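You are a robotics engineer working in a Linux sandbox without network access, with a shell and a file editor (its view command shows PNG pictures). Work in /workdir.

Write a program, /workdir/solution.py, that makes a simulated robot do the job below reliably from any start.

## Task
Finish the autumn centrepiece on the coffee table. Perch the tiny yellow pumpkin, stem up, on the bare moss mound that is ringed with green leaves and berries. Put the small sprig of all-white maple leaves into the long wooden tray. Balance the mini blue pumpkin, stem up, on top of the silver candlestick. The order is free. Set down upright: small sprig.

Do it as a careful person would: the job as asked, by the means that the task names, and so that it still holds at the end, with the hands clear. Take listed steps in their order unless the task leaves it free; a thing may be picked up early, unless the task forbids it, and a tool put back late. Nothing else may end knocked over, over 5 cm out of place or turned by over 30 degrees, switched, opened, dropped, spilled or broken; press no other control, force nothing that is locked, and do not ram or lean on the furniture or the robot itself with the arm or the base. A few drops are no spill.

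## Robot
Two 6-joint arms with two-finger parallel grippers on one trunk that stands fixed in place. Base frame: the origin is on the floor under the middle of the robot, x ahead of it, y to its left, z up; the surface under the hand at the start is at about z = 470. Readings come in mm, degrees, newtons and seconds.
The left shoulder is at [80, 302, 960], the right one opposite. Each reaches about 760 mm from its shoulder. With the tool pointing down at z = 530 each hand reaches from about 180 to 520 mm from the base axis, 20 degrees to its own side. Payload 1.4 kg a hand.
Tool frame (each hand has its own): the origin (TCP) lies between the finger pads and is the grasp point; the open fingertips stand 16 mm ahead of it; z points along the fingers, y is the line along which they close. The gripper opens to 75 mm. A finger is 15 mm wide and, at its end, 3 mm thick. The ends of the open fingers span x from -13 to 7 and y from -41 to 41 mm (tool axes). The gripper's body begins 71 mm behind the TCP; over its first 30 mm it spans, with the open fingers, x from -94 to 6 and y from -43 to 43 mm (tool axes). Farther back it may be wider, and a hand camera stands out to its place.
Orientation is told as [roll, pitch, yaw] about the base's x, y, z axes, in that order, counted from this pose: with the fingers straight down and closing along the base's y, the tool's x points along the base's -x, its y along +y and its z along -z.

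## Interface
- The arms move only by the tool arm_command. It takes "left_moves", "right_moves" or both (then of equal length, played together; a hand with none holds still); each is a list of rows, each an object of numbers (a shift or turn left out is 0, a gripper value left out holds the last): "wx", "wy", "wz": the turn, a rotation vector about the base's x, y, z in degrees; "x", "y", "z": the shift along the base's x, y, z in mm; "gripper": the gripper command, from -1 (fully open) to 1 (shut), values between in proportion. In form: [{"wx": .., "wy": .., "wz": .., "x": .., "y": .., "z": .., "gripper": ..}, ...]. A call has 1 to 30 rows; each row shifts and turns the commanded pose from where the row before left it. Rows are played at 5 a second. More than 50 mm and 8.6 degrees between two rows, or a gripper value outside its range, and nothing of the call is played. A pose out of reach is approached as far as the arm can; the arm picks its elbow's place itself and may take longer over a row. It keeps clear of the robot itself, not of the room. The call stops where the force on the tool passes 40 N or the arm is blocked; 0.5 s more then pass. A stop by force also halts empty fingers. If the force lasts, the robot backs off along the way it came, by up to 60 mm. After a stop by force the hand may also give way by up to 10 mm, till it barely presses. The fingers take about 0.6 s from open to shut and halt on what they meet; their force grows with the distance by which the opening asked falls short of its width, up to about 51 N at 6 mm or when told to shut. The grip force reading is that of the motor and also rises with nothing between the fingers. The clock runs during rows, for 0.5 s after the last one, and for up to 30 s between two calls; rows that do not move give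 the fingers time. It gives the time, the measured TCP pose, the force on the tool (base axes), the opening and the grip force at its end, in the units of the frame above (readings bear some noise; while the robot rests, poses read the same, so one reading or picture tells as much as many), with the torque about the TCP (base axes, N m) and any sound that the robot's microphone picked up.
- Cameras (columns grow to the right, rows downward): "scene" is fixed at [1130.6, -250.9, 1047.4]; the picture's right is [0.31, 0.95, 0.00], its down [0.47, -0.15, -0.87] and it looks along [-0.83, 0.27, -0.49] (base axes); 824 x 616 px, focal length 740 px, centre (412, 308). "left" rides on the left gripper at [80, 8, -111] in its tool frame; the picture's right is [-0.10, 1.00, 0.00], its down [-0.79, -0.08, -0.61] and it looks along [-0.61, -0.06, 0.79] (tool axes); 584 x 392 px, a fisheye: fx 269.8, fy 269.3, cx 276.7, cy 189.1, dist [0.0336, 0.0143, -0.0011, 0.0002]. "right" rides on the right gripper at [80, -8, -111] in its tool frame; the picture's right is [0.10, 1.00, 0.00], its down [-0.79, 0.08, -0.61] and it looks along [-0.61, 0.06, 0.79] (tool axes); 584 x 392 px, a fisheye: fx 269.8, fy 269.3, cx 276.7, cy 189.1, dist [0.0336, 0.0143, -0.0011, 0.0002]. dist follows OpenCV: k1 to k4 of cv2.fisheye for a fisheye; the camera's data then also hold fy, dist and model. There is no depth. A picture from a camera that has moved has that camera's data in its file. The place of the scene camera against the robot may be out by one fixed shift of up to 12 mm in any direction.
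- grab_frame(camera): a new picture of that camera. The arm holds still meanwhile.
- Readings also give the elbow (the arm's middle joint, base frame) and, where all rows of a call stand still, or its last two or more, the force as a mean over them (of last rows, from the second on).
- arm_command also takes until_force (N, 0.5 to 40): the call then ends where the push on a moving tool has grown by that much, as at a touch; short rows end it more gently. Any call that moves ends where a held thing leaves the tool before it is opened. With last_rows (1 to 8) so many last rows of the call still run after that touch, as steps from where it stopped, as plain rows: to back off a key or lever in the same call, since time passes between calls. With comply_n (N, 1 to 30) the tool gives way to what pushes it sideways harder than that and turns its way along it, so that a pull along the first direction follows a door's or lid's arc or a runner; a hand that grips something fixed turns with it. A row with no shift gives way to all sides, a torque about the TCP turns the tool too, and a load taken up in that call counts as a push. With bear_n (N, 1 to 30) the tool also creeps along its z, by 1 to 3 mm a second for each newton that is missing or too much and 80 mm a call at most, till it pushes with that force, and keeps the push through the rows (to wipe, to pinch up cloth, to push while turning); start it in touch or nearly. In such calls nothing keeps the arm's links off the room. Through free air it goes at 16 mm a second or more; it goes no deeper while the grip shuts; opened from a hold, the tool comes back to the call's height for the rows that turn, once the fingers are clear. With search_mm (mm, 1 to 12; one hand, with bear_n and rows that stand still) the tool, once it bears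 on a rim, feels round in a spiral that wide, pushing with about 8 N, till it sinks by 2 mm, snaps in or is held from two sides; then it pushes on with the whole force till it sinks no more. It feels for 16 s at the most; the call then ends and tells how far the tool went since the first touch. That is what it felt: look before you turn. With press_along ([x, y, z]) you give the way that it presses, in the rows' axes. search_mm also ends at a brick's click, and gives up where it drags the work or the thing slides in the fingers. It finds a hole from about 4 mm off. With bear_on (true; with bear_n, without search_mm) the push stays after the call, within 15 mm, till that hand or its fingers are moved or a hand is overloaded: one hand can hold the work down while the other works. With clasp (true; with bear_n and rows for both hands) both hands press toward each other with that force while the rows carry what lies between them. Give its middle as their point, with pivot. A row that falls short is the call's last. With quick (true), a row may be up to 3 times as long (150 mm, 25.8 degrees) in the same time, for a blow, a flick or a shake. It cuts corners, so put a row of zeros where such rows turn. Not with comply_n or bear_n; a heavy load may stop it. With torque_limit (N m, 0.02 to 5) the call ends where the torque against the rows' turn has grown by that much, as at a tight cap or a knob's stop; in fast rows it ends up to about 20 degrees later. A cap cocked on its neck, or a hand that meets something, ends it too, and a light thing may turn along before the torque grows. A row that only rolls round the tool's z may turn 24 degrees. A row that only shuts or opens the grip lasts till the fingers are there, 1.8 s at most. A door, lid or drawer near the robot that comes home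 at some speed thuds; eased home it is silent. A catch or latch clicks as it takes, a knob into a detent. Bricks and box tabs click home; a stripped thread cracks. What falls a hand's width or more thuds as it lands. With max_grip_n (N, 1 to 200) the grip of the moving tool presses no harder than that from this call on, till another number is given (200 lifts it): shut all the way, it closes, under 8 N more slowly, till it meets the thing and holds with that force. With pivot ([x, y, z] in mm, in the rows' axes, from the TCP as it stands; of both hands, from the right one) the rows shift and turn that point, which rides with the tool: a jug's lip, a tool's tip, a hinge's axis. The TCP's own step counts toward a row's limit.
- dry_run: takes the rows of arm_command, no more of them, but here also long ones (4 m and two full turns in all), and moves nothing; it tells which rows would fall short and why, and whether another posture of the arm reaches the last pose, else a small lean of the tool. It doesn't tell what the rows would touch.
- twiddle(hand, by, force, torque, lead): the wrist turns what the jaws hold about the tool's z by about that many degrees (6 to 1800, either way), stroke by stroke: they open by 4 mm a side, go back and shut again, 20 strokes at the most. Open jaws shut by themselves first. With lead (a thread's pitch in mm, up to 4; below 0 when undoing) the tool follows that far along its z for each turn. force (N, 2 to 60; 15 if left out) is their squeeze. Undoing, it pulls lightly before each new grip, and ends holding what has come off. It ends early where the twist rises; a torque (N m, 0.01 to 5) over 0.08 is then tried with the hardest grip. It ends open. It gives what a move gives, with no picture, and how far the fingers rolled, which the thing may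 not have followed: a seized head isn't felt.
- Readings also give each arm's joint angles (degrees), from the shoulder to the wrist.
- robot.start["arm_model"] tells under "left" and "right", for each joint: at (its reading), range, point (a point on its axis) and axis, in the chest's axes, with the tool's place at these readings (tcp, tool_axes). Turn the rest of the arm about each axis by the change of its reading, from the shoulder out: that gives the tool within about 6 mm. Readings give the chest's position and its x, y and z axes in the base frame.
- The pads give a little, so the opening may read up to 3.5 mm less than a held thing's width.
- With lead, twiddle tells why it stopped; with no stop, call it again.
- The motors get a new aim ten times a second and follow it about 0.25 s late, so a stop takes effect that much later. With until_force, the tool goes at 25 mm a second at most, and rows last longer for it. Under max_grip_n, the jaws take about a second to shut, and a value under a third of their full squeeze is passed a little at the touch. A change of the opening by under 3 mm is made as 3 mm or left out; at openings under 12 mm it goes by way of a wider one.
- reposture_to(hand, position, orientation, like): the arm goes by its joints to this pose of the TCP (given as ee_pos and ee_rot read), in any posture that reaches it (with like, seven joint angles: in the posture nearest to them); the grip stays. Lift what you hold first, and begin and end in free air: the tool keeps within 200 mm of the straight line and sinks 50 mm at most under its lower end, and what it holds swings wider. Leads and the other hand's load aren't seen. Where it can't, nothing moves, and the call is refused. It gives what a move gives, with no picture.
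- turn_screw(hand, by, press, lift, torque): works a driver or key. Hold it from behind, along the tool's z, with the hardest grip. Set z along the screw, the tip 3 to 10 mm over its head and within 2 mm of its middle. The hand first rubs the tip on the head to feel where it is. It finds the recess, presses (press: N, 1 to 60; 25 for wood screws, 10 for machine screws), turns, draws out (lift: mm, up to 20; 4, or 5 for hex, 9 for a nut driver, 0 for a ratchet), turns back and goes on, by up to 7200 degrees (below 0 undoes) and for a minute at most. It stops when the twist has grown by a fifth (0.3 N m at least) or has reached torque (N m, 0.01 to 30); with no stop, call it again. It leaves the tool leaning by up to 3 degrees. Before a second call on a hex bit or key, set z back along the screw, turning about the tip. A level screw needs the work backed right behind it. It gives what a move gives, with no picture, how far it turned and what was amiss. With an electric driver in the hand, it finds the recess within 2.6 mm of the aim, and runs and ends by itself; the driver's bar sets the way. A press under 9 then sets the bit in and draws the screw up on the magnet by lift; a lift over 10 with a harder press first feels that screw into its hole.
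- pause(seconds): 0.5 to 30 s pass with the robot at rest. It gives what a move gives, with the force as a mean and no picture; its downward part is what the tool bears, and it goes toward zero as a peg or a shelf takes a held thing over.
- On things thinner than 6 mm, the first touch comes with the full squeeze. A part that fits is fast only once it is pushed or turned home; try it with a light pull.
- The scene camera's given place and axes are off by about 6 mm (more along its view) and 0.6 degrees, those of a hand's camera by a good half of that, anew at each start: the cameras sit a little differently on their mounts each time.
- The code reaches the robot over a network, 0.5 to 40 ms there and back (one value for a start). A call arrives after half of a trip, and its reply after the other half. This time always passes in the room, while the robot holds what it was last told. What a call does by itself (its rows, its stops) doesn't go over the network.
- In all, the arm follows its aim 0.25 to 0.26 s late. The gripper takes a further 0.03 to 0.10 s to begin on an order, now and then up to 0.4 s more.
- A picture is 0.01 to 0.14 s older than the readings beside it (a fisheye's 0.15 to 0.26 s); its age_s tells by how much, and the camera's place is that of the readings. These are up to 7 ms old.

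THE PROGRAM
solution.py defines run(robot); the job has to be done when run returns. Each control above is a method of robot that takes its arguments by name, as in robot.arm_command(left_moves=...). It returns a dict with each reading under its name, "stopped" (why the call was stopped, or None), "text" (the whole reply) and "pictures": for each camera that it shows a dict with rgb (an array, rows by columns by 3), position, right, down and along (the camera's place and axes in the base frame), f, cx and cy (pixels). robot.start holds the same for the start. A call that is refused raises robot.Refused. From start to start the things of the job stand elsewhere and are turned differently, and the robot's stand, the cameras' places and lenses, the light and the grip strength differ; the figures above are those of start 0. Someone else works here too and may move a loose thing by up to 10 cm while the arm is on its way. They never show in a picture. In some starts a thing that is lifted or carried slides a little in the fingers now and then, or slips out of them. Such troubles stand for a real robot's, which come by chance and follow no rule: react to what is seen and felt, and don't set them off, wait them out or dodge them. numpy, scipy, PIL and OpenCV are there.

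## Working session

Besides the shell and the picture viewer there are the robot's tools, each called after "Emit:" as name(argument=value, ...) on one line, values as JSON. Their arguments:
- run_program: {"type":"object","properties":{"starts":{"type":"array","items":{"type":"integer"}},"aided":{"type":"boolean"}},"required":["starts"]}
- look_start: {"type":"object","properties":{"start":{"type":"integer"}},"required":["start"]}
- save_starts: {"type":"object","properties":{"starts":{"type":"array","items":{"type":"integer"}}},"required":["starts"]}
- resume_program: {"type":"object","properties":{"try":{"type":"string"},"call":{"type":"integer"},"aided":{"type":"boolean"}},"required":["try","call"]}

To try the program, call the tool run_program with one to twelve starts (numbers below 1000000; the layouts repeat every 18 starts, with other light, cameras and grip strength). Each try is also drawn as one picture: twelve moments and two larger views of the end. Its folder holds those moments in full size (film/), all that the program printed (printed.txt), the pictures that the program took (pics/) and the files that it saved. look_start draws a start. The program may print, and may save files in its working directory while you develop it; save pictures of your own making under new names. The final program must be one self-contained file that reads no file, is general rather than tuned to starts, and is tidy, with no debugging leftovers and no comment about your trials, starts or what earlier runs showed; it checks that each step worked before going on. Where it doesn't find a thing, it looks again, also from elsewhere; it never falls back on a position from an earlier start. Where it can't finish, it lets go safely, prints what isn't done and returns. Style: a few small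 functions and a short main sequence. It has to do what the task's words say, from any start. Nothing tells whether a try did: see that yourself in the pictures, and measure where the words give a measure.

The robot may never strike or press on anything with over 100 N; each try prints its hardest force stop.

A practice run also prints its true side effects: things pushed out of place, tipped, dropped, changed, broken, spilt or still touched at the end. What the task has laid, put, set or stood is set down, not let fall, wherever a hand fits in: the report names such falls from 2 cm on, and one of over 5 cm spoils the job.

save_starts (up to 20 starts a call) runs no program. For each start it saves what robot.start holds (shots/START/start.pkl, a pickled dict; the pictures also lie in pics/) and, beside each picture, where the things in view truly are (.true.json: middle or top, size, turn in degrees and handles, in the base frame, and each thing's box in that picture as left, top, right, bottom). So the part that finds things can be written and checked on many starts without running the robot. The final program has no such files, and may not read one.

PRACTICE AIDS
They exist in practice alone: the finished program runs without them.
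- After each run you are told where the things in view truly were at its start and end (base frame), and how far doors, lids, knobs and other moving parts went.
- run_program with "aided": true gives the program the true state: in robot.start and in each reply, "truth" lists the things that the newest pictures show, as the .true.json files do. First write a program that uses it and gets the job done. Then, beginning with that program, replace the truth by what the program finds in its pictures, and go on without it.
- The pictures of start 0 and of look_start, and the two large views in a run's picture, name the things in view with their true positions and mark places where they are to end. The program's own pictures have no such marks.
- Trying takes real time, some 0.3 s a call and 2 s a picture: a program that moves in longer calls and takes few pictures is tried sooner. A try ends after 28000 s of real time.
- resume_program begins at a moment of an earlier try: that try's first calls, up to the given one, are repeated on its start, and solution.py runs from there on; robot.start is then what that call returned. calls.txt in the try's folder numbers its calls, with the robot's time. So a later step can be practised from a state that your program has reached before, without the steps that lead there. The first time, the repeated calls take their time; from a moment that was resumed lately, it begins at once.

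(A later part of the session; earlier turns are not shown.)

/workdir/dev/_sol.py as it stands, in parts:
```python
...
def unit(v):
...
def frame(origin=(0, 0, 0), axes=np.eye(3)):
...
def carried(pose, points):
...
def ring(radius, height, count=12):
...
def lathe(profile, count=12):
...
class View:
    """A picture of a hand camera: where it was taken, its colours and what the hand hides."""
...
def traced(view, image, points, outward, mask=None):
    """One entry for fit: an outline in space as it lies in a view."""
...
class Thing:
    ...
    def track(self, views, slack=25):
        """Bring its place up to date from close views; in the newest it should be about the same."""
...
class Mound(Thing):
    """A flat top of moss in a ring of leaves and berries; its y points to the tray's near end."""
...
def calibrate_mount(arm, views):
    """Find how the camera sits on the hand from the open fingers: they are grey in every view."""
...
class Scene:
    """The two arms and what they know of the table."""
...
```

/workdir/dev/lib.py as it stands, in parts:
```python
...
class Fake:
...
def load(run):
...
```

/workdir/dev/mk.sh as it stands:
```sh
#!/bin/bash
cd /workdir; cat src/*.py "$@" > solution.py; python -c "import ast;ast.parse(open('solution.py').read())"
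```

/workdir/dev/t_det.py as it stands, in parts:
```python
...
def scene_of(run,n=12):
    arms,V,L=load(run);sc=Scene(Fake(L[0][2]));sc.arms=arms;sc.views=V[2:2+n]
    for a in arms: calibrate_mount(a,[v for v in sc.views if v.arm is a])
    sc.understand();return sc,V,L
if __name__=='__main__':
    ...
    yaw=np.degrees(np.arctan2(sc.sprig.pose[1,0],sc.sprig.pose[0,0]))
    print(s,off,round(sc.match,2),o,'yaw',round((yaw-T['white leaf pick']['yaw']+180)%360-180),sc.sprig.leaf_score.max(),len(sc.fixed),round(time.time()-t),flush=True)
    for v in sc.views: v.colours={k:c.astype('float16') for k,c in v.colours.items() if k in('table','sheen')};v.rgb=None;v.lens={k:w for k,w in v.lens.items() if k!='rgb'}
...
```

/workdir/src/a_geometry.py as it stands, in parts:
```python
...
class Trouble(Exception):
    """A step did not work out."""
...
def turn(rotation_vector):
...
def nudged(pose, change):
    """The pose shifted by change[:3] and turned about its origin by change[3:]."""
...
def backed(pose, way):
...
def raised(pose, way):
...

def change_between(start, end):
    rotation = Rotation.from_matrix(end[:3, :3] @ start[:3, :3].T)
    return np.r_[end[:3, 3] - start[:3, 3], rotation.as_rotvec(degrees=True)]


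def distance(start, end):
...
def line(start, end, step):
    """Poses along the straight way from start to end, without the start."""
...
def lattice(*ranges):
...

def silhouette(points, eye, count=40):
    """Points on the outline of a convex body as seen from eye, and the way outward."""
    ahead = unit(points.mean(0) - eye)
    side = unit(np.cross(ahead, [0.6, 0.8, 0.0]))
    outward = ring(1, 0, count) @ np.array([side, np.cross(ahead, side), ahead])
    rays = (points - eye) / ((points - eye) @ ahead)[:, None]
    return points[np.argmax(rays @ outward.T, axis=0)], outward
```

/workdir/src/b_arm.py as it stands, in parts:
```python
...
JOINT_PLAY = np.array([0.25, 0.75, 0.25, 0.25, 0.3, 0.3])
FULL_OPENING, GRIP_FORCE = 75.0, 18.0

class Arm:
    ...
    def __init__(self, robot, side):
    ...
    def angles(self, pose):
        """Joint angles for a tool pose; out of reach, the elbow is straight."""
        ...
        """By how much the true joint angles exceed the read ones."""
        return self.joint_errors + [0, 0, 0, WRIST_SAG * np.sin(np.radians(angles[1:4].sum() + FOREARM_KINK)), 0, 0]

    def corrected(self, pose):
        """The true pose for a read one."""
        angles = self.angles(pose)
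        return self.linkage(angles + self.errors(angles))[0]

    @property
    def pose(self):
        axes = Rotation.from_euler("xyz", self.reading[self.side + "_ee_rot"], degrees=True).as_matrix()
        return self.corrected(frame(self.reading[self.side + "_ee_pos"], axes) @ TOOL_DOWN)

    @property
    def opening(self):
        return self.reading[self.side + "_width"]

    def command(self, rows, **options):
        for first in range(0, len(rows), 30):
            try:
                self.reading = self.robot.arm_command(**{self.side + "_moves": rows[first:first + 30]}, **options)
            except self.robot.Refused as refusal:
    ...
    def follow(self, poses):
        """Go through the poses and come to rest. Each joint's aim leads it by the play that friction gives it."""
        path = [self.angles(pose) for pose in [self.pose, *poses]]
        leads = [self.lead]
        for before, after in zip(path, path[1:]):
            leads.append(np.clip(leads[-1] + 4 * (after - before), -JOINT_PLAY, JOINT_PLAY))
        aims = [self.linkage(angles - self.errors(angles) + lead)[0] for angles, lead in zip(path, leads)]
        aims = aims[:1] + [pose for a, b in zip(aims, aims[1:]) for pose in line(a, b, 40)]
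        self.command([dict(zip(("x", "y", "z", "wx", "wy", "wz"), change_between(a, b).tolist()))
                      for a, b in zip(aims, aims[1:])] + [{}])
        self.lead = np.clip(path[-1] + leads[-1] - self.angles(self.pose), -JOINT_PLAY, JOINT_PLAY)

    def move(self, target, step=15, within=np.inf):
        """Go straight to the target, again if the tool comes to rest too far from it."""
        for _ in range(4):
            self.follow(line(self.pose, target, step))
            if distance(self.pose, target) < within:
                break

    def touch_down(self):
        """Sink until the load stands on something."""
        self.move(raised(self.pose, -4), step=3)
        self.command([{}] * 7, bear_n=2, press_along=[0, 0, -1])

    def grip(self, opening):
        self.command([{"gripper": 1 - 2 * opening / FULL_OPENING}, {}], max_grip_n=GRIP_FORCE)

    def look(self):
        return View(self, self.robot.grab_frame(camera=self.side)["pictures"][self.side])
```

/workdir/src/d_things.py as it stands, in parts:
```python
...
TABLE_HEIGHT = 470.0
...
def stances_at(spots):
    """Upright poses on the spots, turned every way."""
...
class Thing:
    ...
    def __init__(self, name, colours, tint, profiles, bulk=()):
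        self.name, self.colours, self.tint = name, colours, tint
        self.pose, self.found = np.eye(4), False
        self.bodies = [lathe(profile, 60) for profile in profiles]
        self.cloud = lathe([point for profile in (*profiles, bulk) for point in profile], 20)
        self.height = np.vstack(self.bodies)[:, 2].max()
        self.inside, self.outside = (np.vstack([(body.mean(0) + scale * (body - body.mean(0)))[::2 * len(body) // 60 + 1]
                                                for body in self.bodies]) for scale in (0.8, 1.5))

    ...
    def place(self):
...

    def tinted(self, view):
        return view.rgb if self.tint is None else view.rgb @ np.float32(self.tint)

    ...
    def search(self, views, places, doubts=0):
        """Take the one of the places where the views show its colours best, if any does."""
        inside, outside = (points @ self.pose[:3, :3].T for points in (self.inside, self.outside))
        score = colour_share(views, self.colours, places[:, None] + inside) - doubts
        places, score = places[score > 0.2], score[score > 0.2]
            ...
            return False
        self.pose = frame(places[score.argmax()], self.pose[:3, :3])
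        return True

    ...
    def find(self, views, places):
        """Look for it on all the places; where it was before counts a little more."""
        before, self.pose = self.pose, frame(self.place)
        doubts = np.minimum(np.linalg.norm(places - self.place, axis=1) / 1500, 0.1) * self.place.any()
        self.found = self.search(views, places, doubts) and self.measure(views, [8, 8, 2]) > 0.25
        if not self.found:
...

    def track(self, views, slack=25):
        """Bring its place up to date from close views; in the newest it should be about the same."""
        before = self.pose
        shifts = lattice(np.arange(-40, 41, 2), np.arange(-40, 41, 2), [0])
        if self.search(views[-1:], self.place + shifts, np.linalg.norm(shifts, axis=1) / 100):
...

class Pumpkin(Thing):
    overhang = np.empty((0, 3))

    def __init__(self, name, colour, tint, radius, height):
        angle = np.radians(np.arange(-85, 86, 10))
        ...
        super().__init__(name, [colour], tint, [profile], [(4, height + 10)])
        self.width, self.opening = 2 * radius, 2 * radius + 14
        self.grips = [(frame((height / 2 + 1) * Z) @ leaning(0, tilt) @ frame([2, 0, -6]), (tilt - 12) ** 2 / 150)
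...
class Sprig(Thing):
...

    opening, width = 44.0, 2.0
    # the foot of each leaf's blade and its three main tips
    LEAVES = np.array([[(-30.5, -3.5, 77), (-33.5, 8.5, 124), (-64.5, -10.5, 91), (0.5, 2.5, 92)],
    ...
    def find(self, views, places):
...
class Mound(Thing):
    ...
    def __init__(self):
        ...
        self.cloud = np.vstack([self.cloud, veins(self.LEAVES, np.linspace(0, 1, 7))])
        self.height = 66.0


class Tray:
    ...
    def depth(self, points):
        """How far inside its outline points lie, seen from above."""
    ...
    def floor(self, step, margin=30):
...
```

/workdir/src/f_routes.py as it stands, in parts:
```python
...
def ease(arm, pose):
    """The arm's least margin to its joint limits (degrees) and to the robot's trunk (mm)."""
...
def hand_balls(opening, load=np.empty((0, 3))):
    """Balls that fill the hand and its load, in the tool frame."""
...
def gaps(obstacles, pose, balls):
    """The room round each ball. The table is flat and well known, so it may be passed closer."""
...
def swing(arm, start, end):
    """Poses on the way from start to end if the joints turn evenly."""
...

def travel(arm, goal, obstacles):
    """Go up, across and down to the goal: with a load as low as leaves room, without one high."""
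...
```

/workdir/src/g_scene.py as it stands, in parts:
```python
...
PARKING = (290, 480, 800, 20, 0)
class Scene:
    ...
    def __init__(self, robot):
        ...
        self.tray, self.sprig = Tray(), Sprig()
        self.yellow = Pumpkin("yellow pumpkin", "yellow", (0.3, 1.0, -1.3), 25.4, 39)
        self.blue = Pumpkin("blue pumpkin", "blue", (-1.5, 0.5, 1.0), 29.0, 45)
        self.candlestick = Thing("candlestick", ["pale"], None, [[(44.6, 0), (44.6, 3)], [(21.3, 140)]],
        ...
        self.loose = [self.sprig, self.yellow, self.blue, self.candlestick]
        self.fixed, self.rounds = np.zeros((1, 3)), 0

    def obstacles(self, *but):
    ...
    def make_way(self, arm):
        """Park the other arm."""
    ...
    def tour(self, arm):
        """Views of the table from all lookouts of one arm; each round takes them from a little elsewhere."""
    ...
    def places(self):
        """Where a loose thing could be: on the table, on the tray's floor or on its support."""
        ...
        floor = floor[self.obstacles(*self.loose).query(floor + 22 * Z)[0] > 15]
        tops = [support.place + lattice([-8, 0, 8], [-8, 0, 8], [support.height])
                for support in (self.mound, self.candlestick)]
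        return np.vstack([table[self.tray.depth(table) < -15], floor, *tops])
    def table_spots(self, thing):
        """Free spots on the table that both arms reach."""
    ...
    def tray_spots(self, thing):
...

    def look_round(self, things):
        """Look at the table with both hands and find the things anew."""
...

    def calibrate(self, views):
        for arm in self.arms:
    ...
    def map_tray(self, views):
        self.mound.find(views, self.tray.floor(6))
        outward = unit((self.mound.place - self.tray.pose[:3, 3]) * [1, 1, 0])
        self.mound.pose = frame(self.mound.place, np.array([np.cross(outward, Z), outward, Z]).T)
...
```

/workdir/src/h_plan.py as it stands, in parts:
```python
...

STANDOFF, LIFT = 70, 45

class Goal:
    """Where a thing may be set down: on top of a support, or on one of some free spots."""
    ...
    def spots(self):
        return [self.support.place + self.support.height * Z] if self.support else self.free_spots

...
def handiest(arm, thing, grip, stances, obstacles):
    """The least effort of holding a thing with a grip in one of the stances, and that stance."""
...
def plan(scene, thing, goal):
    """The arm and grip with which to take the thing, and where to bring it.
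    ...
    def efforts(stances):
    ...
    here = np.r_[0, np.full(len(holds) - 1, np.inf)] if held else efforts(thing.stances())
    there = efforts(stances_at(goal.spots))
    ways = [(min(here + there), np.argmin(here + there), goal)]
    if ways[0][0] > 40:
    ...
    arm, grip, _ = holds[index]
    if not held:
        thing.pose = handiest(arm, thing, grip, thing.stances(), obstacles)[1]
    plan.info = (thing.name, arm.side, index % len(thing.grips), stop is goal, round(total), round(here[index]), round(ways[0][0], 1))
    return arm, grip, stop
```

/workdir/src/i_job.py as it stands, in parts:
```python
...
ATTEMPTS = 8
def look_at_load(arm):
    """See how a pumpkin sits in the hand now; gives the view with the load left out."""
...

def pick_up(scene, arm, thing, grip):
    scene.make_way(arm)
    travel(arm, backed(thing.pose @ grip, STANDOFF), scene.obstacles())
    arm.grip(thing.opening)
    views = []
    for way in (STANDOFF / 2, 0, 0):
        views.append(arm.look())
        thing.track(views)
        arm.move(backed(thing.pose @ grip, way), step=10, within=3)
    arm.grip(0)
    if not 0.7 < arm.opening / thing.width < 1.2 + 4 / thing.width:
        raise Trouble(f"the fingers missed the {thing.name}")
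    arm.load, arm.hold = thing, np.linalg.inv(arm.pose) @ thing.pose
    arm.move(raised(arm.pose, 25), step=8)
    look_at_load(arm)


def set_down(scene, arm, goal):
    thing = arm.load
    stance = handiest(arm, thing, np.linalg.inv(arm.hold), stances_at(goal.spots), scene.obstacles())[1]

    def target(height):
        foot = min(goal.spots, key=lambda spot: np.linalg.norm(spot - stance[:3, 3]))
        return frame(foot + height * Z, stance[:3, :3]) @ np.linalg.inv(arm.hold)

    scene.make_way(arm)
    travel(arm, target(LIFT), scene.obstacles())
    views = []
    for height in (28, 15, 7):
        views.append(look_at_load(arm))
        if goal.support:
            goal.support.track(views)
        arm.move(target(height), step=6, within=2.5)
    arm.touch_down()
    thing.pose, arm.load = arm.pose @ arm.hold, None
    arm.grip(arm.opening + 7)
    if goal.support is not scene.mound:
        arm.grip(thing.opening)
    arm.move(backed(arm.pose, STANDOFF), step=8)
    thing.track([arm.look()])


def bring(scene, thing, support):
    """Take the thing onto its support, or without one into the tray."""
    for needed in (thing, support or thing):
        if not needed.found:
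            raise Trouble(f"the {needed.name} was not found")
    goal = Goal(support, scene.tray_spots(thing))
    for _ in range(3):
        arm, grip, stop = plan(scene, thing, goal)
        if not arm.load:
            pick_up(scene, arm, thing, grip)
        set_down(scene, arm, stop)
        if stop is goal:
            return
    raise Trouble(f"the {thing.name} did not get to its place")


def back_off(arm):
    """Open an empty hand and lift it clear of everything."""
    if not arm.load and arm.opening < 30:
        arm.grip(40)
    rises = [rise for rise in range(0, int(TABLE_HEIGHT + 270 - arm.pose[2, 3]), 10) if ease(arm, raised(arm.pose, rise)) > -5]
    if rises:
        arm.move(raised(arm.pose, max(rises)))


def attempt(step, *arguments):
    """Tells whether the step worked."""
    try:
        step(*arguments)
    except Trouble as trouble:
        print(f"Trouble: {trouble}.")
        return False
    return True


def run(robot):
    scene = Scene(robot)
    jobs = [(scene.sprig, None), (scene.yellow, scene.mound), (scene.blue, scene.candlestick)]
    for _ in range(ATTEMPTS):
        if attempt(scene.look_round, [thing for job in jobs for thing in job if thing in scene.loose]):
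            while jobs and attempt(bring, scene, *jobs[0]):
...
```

View /workdir/pics/m.png

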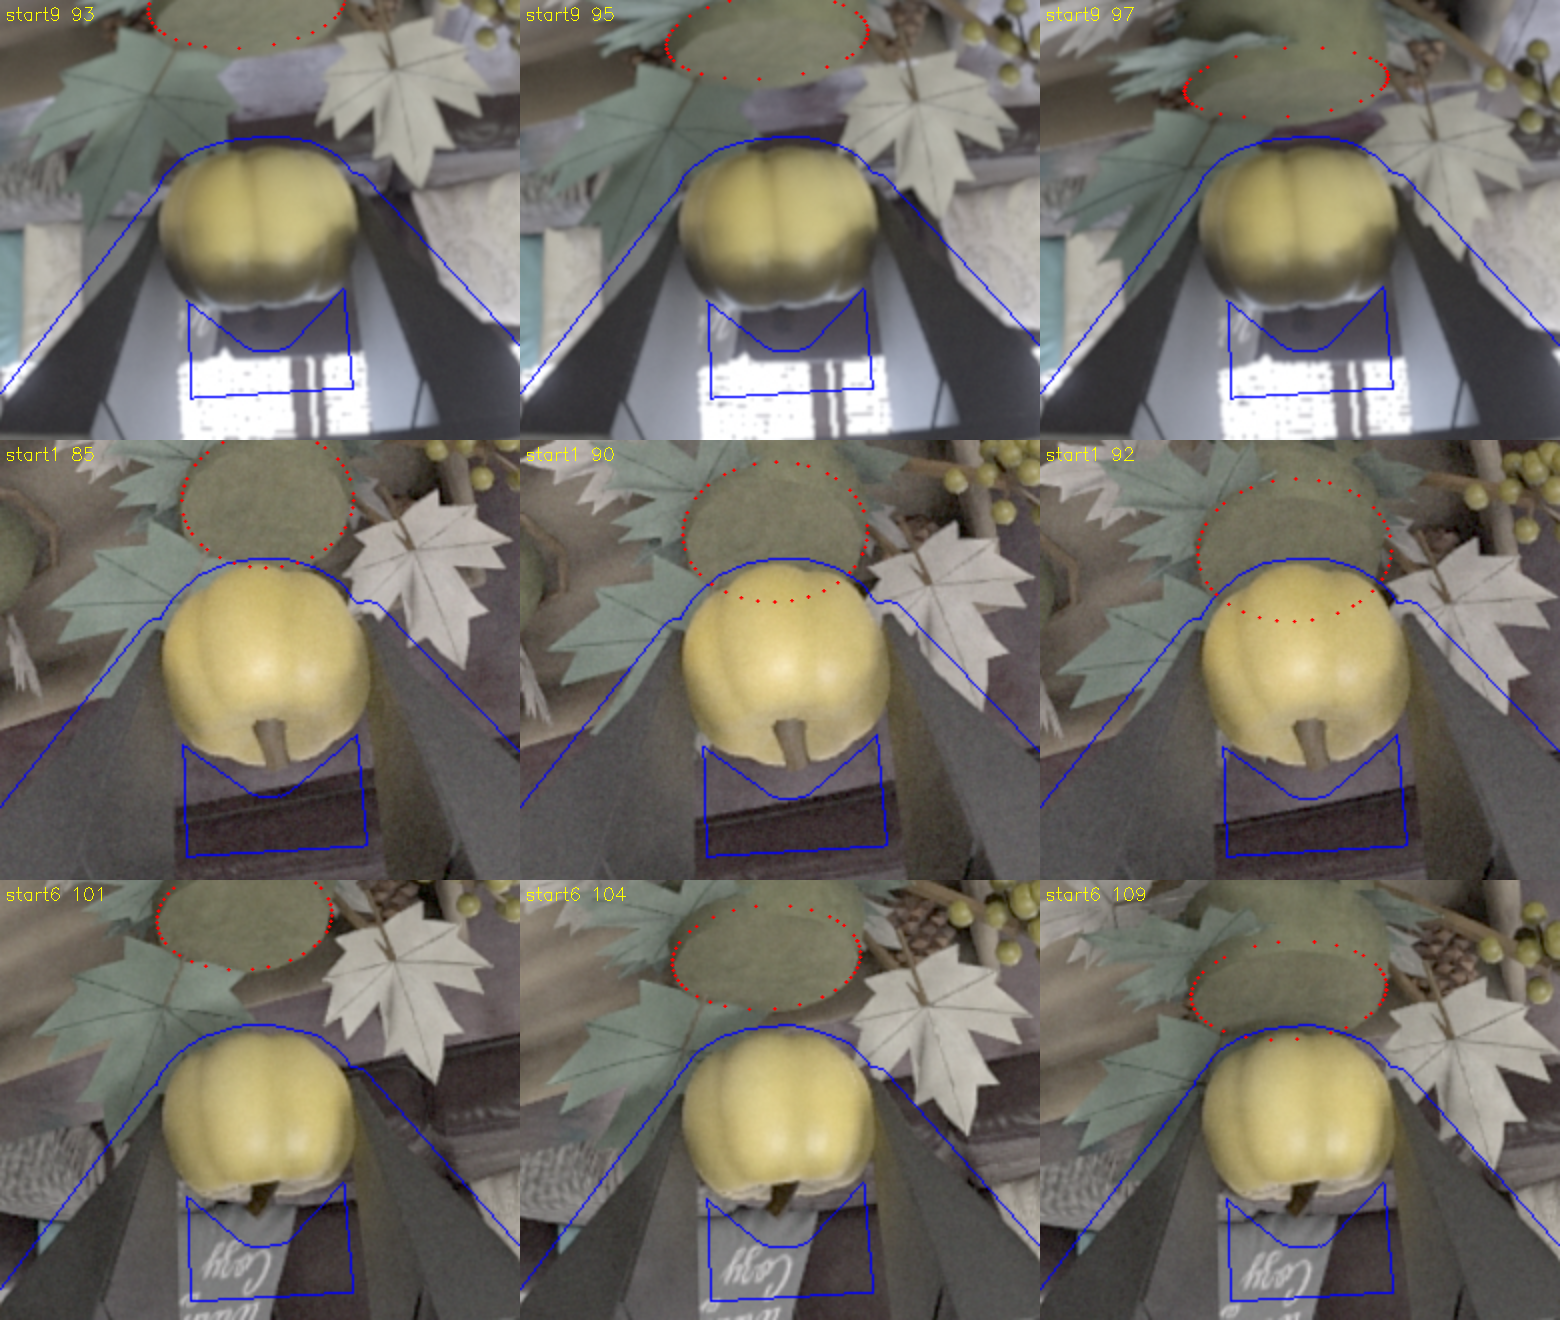

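```bash
cd /workdir/dev; cat > t_sup.py <<'E'
from lib import *
import re,_sol
def views_of(run,name,load):
    L=pickle.load(open(f'/workdir/runs/{run}/log.pkl','rb'));P=pickle.load(open(f'/workdir/runs/{run}/poses.pkl','rb'))
    sc=Scene(Fake(L[0][2]));out=[]
    for i,(k,nm,pose,hand,cam,free) in enumerate(P):
        if name not in nm: continue
        c=L[k][1]['camera'];arm=sc.arms[c=='right'];v=View(arm,L[k][2]['pictures'][c]);v.hand,v.camera=hand,cam
        v.free=np.unpackbits(free)[:392*584].reshape(392,584);T={t['name']:t for t in L[k][2]['truth']}
        t=T[load];v.off=P[i-1][2][:3,3]-[*t['centre'][:2],t['foot_top_z'][0]];v.T=T;v.old=pose;v.loadpose=P[i-1][2]
        out.append(v)
    return sc,out
if __name__=='__main__':
    D={r:views_of(r,'moss','tiny yellow pumpkin') for r in sys.argv[1:]}
    def sil(points, eye, count=40):
        ahead = unit(points.mean(0) - eye);side = unit(np.cross(ahead, Z))
        outward = ring(1, 0, count) @ np.array([side, np.cross(side, ahead), ahead])
        rays = (points - eye) / ((points - eye) @ ahead)[:, None]
        return points[np.argmax(rays @ outward.T, axis=0)], outward
    for extra,rad in((10,27.3),(7,27.3),(4,27.3),(2,27.3),(4,28)):
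        def ol(self,view,image,pose):
            p,o=sil(carried(pose,self.bodies[0]),view.camera[:3,3]);i=np.arange(-extra,21+extra)[:40]
            return [traced(view,image,p[i],o[i])]
        Mound.outlines=ol;E=[]
        for r,(sc,V) in D.items():
            m=sc.mound;m.bodies=[lathe([(rad,65)],60)];t=V[0].T['moss mound with leaves and berries'];true=np.array([*t['centre'][:2],479])+[6,-8,0]
            for d in([0,0,0],[-6,3,4],[6,-3,-4]):
                m.pose=frame(true+V[0].off+d)
                try:
                    for n in range(3): m.track(V[:n+1])
                except Trouble: print('fail',r)
                E.append(m.place-true-V[2].off)
        E=np.array(E);print(extra,rad,E.mean(0),E.std(0),E[:,0].round().astype(int))
E
python t_sup.py 012_start{1,2,4,5,6,7,8,9}
```

```text
10 27.3 [-5.2  2.7  0.8] [3.4 1.4 1.8] [ -7  -8  -7  -4  -5  -4  -3  -4  -4  -7  -6  -7   0   0   0  -4   0  -2  -6  -6  -6 -12 -12 -12]
7 27.3 [-4.4  2.2  0.6] [3.8 1.7 1.7] [ -8  -8  -2  -4  -4  -4  -3  -3  -3  -6  -6  -6   0   1   1   0   0   0  -6  -6  -6 -12 -12 -12]
fail 012_start8
4 27.3 [-2.4  1.1 -0.2] [3.  1.7 0.9] [-2 -2 -2 -3 -3 -4  0  0  0 -6 -6 -6  1  1  1  1  1  1  0 -3 -2 -7 -8 -7]
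fail 012_start8
2 27.3 [-1.   0.4 -0.4] [2.1 1.4 1.1] [-2 -1 -1  0 -2  0  2  1  2 -5 -5 -5  1  1  1  1  1  1 -1 -3 -1 -2 -2 -2]
4 28 [ 0.3 -0.2 -2.7] [2.6 1.6 1. ] [ 1  1  1 -1 -1 -1  2  2  2 -4 -4 -4  4  4  4  3  3  3  0 -1  0 -1 -5 -1]
```

```bash
cd /workdir; cat > /tmp/ed.py <<'E'
def sub(f,a,b):
    f='/workdir/'+f;s=open(f).read(); assert s.count(a)==1,(f,a,s.count(a)); open(f,'w').write(s.replace(a,b))
def between(f,a,b,new):
    f='/workdir/'+f;s=open(f).read();i=s.index(a);j=s.index(b,i) if b else len(s);open(f,'w').write(s[:i]+new+s[j:])
E
PYTHONPATH=/tmp python - <<'E'
from ed import *
f='src/a_geometry.py'
between(f,"def silhouette(","    rays =",'''def silhouette(points, eye):
    """40 points on the outline of a convex body as seen from eye, the upper half first, and the way outward."""
    ahead = unit(points.mean(0) - eye)
    side = unit(np.cross(ahead, Z))
    outward = ring(1, 0, 40) @ np.array([side, np.cross(side, ahead), ahead])
''')
f='src/b_arm.py'
sub(f,"leads[-1] + 4 * (after - before)","leads[-1] + 4 * JOINT_PLAY * (after - before)")
sub(f,"FULL_OPENING, GRIP_FORCE = 75.0, 18.0","FULL_OPENING = 75.0")
between(f,"        self.lead = np.clip(path[-1]","    def look(",'''        self.lead = np.clip(path[-1] + leads[-1] - self.angles(self.pose), -JOINT_PLAY, JOINT_PLAY)
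        if distance(self.pose, poses[-1]) > 25:
            raise Trouble(f"the {self.side} arm did not get where it was sent")

    def move(self, target, step=15):
        self.follow(line(self.pose, target, step))

    def edge_to(self, target):
        """Work off in small steps what a move has left."""
        for _ in range(5):
            if distance(self.pose, target) > 2:
                self.move(nudged(self.pose, change_between(self.pose, target) / 2), step=2)

    def touch_down(self, target):
        """Sink in small steps, keeping over the target, until the load stands and holds the hand up."""
        held_up = 0
        while held_up < 4:
            before = self.pose
            if before[2, 3] < target[2, 3] - 20:
                raise Trouble(f"the {self.load.name} met nothing to stand on")
            self.follow([nudged(before, change_between(before, target) * [0.4, 0.4, 0, 0.4, 0.4, 0.4] - [0, 0, 2, 0, 0, 0])])
            held_up = max(held_up + 1.8 - (before - self.pose)[2, 3], 0)

    def grip(self, opening, force=20):
        self.command([{"gripper": 1 - 2 * opening / FULL_OPENING}, {}], max_grip_n=force)

''')
f='src/d_things.py'
sub(f,"    overhang = np.empty((0, 3))\n","    force, overhang = 18, np.empty((0, 3))\n")
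sub(f,"def __init__(self, name, colour, tint, radius, height):","def __init__(self, name, colour, tint, radius, height, release):")
sub(f,"self.width, self.opening = 2 * radius, 2 * radius + 14","self.width, self.opening, self.release = 2 * radius, 2 * radius + 14, release")
sub(f,"    opening, width = 44.0, 2.0\n","    width, opening, release, force = 2.0, 44.0, 14.0, 45\n")
sub(f,'''        self.height = 66.0
''','''        self.height = 65.0

    def outlines(self, view, image, pose):
        """Its far edge and its flanks: the near edge has moss behind it."""
        points, outward = silhouette(carried(pose, self.bodies[0]), view.camera[:3, 3])
        return [traced(view, image, points[np.r_[-2:23]], outward[np.r_[-2:23]])]
''')
sub(f,"        self.height = 65.0\n","")
sub(f,'''        before, self.pose = self.pose, frame(self.place)
        doubts''','''        before = self.pose
        doubts''')
sub(f,'''    def tinted(self, view):
        return view.rgb if self.tint''','''    @property
    def top(self):
        return self.place + self.height * Z

    def tinted(self, view):
        return view.rgb if self.tint''')
sub(f,"        self.pose = frame(places[score.argmax()], self.pose[:3, :3])\n","        self.pose = frame(places[score.argmax()], self.pose[:3, :3])\n")

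f='src/f_routes.py'
between(f,"def travel(",None,'''def way_up(arm, pose, height):
    """Poses from a pose up to a height; first forward, if the robot's crossbar is in the way."""
    for forward in (0, 30, 60, 90):
        foot = frame(forward * X) @ pose
        way = line(pose, foot, 20) + line(foot, raised(foot, max(height - pose[2, 3], 0)), 20)
        if min(ease(arm, step) for step in way) > min(ease(arm, pose), 0) - 3:
            break
    return way


def travel(arm, goal, obstacles):
    """Go up, across and down to the goal: with a load as low as leaves room, without one high."""
    balls = hand_balls(arm.opening, carried(arm.hold, arm.load.cloud)) if arm.load else hand_balls(arm.opening)
    start, best, least = arm.pose, None, 20
    ends = [(end[:2, 3], gaps(obstacles, end, balls).min()) for end in (start, goal)]
    for height in TABLE_HEIGHT + (np.r_[0:330:25] if arm.load else np.r_[200:330:25, 175:0:-25]):
        up, down = way_up(arm, start, height), way_up(arm, goal, height)[::-1]
        route = up + swing(arm, up[-1], down[0]) + down + [goal]
        lack = max(min(35, *(room - 3 + 0.3 * np.linalg.norm(pose[:2, 3] - end) for end, room in ends))
                   - gaps(obstacles, pose, balls).min() for pose in route)
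        if lack < least and min(ease(arm, pose) for pose in route) > min(ease(arm, start), 0) - 5:
            best, least = route, lack - 2
        if least < 0:
            break
    if not best:
        raise Trouble(f"there is no free way for the {arm.side} arm")
    arm.follow(best)


''')

f='src/g_scene.py'
sub(f,"25.4, 39)","25.4, 39, 7)");sub(f,"29.0, 45)","29.0, 45, 14)")
sub(f,"        self.fixed, self.rounds","        self.jobs = [(self.sprig, None), (self.yellow, self.mound), (self.blue, self.candlestick)]\n        self.fixed, self.rounds")
sub(f,'''support.place + lattice([-8, 0, 8], [-8, 0, 8], [support.height])
                for support in''','''support.top + lattice([-8, 0, 8], [-8, 0, 8], [0]) for support in''')
between(f,"    def look_round(","    def calibrate(",'''    def in_place(self, thing, support):
        if not thing.found or thing in [arm.load for arm in self.arms]:
            return False
        if support:
            return np.linalg.norm(thing.place - support.top) < 15
        return self.tray.depth(thing.place) > 25 and thing.place[2] < TABLE_HEIGHT + 25

    def look_round(self):
        """Look at the table with both hands and find the things of the open jobs anew."""
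        views = [view for arm in self.arms[::-1] for view in self.tour(arm)]
        self.rounds += 1
        self.understand(views)

    def understand(self, views):
        if not self.mound.found and len(self.fixed) == 1:
            self.calibrate(views)
            self.map_tray(views)
        for thing, support in self.jobs:
            if thing not in [arm.load for arm in self.arms]:
                thing.find(views, self.places())
            if support and not self.in_place(thing, support):
                support.find(views, self.tray.floor(6) if support is self.mound else self.places())

''')
sub(f,"if not self.mound.found and len(self.fixed) == 1:","if len(self.fixed) == 1:")
sub(f,"        self.mound.find(views, self.tray.floor(6))\n","        if not self.mound.find(views, self.tray.floor(6)):\n            raise Trouble(\"the moss mound was not found\")\n")

f='src/h_plan.py'
sub(f,"STANDOFF, LIFT = 70, 45","STANDOFF, LIFT = 70, 55")
sub(f,"[self.support.place + self.support.height * Z]","[self.support.top]")
sub(f,"    there = efforts(stances_at(goal.spots))\n","    here += 0 if held else [5 * thing.tried.count(index) for index in range(len(holds))]\n    there = efforts(stances_at(goal.spots))\n")
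sub(f,"    if not held:\n","    if not held:\n        thing.tried.append(index)\n")
sub('src/d_things.py',"self.pose, self.found = np.eye(4), False","self.pose, self.found, self.tried = np.eye(4), False, []")

f='src/i_job.py'
between(f,"def pick_up(","def bring(",'''def pick_up(scene, arm, thing, grip):
    scene.make_way(arm)
    travel(arm, backed(thing.pose @ grip, STANDOFF), scene.obstacles())
    arm.grip(thing.opening)
    views = []
    for way in (STANDOFF * 0.7, STANDOFF * 0.3, 0):
        views.append(arm.look())
        thing.track(views)
        arm.move(backed(thing.pose @ grip, way), step=8)
    thing.track(views + [arm.look()])
    arm.edge_to(thing.pose @ grip)
    arm.grip(0, thing.force)
    if not 0.7 * thing.width < arm.opening < thing.width + 8:
        raise Trouble(f"the fingers missed the {thing.name}")
    arm.load, arm.hold = thing, np.linalg.inv(arm.pose) @ thing.pose
    arm.move(raised(arm.pose, 25), step=8)
    look_at_load(arm)


def set_down(scene, arm, goal):
    thing = arm.load
    stance = handiest(arm, thing, np.linalg.inv(arm.hold), stances_at(goal.spots), scene.obstacles())[1]

    def target(height):
        foot = min(goal.spots, key=lambda spot: np.linalg.norm(spot - stance[:3, 3]))
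        return frame(foot + height * Z, stance[:3, :3]) @ np.linalg.inv(arm.hold)

    scene.make_way(arm)
    travel(arm, target(LIFT), scene.obstacles())
    views = []
    for height in (40, 25, 11):
        views.append(look_at_load(arm))
        if goal.support:
            goal.support.track(views)
        arm.move(target(height), step=5)
    look_at_load(arm)
    arm.touch_down(target(0))
    thing.pose, arm.load = arm.pose @ arm.hold, None
    arm.grip(arm.opening + thing.release)
    arm.move(backed(arm.pose, STANDOFF), step=7)
    arm.grip(thing.opening)
    thing.track([arm.look()])


''')
between(f,"def bring(",None,'''def bring(scene, thing, support):
    """Take the thing onto its support, or without one into the tray."""
    for _ in range(4):
        if scene.in_place(thing, support):
            return
        for needed in (thing, support or thing):
            if not needed.found:
                raise Trouble(f"the {needed.name} was not found")
        arm, grip, stop = plan(scene, thing, Goal(support, scene.tray_spots(thing)))
        if not arm.load:
            pick_up(scene, arm, thing, grip)
        set_down(scene, arm, stop)
    raise Trouble(f"the {thing.name} does not stay in its place")


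def back_off(arm):
    """Open an empty hand and lift the hand clear of everything."""
    if not arm.load and arm.opening < 15:
        arm.grip(15)
    arm.follow(way_up(arm, arm.pose, TABLE_HEIGHT + 260))


def attempt(step, *arguments):
    """Tells whether the step worked."""
    try:
        step(*arguments)
    except Trouble as trouble:
        print(f"Trouble: {trouble}.")
        return False
    return True


def run(robot):
    scene = Scene(robot)
    jobs = scene.jobs
    for count in range(ATTEMPTS):
        if attempt(scene.look_round):
            while jobs and attempt(bring, scene, *jobs[0]):
                jobs.pop(0)
        if not jobs:
            break
        for arm in scene.arms:
            attempt(back_off, arm)
        if count >= 2 and not any(arm.load for arm in scene.arms):
            jobs.append(jobs.pop(0))
    for arm in scene.arms:
        if arm.load:
            attempt(set_down, scene, arm, Goal(spots=scene.table_spots(arm.load)))
        attempt(scene.go, arm, *PARKING)
    for thing, support in jobs:
        print(f"Not done: the {thing.name} is not {f'on the {support.name}' if support else 'in the tray'}.")
''')
E
dev/mk.sh dev/tap.py; sed -n '/^def way_up/,/^def travel/p' solution.py | head -3
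```

```text
def way_up(arm, pose, height):
    """Poses from a pose up to a height; first forward, if the robot's crossbar is in the way."""
    for forward in (0, 30, 60, 90):
```

```bash
cd /workdir; PYTHONPATH=/tmp python - <<'E'
from ed import *
f='src/f_routes.py'
between(f,"def way_up(","def travel(",'''def way_up(arm, pose, height):
    """Poses from a pose up to a height, stepping forward where the robot's crossbar is in the way."""
    way, least = [pose], min(ease(arm, pose), 0) - 3
    while way[-1][2, 3] < height - 1 and way[-1][0, 3] < pose[0, 3] + 100:
        higher = raised(way[-1], min(height - way[-1][2, 3], 20))
        way.append(higher if ease(arm, higher) > least else frame(15 * X) @ way[-1])
    return way


''')
sub(f,"route = up + swing(arm, up[-1], down[0]) + down + [goal]","route = up + up[-1:] + swing(arm, up[-1], down[0]) + down")
sub('src/a_geometry.py',"def change_between(",'''def upright(pose):
    return frame(pose[:3, 3]) @ turn(np.degrees(np.arctan2(pose[1, 0], pose[0, 0])) * Z)


def change_between(''')
sub('src/d_things.py',"        before = self.pose\n        doubts","        before = self.pose = upright(self.pose)\n        doubts")
sub('src/i_job.py',"thing.pose, arm.load = arm.pose @ arm.hold, None","thing.pose, arm.load = upright(arm.pose @ arm.hold), None")
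sub('dev/t_det.py',"""sc.views=V[2:2+n]
    for a in arms: calibrate_mount(a,[v for v in sc.views if v.arm is a])
    sc.understand()""","""sc.views=V[2:2+n]
    sc.understand(sc.views)""")
sub('dev/t_det.py',"round(sc.match,2),","")
E
dev/mk.sh dev/tap.py; cd dev; (python t_det.py 012_start{1,2,4,5} > /tmp/a.txt & python t_det.py 012_start{6,7,8,9} > /tmp/b.txt; wait); cat /tmp/a.txt /tmp/b.txt
```

```text
1 [-1.6 -6.  -0.5] b 0.61 0.92 [ 1.1  1.8 -0.9] y 0.70 0.97 [3.  3.3 1.2] c 0.73 0.86 [-0.6  1.7 -0.7] m 0.75 0.72 [ 4.2  1.1 -2.6] s 0.55 0.76 [ 2.   3.3 -0.4]  yaw 1 0.62 6985 15
2 [-8.7 -5.4 -0.6] b 0.69 0.90 [ 1.6  1.5 -0.3] y 0.66 0.96 [ 5.1  0.  -0.6] c 0.76 0.79 [ 1.   3.  -0.5] m 0.73 0.78 [ 2.  -0.4 -2.4] s 0.53 0.74 [3.5 2.1 0.4]  yaw 3 0.65 7858 15
4 [-1.8 -1.4 -0.9] b 0.64 0.94 [ 0.9  0.2 -0.6] y 0.68 0.91 [-0.4  2.  -0.6] c 0.71 0.84 [ 1.3 -0.4 -1. ] m 0.75 0.79 [ 0.3  0.8 -3.4] s 0.64 0.76 [ 1.1 -0.2 -0.2]  yaw -2 0.5 6863 15
5 [-9.6  5.4 -0.6] b 0.66 0.92 [ 1.1 -3.6  1.3] y 0.67 0.89 [-1.4 -4.3 -1.3] c 0.71 0.84 [ 4.5 -3.  -0.2] m 0.61 0.78 [-2.   0.3 -7.6] s 0.67 0.69 [ 0.1 -5.6  2.9]  yaw 4 0.69 7858 26
6 [-0.3 -5.1 -0.1] b 0.66 0.94 [ 1.9  3.3 -0.6] y 0.68 0.80 [5.4 2.9 1.7] c 0.76 0.81 [ 0.3  4.6 -0.1] m 0.72 0.81 [ 4.1  0.7 -3.8] s 0.61 0.71 [2.3 3.4 1.9]  yaw -2 0.71 7165 19
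7 [-1.  10.2 -1.1] b 0.62 0.80 [ 1.  -4.6  0.2] y 0.70 0.87 [-5.6 -3.7 -1. ] c 0.62 0.80 [ 3.6 -3.1 -1.3] m 0.73 0.79 [-3.7  0.4 -3.7] s 0.54 0.70 [-3.4 -6.1  0.6]  yaw 0 0.53 6889 15
8 [-2.8  1.5 -0.8] b 0.56 0.69 [ 1.7 -0.6  0.6] y 0.66 0.77 [ 0.6 -3.1 -1.2] c 0.63 0.64 [ 2.  -2.6  0.6] m 0.75 0.77 [ 0.3  0.2 -4. ] s 0.52 0.65 [ 1.5 -0.7  0.9]  yaw -2 0.46 7715 15
9 [-4.9 -7.8 -0.2] b 0.67 0.94 [ 3.9  2.9 -0.1] y 0.63 0.95 [4.1 3.4 0. ] c 0.69 0.83 [ 0.8  2.3 -0.2] m 0.58 0.80 [ 4.7  0.6 -5.2] s 0.56 0.81 [ 3.5  3.6 -0.7]  yaw -4 0.74 8839 15
```

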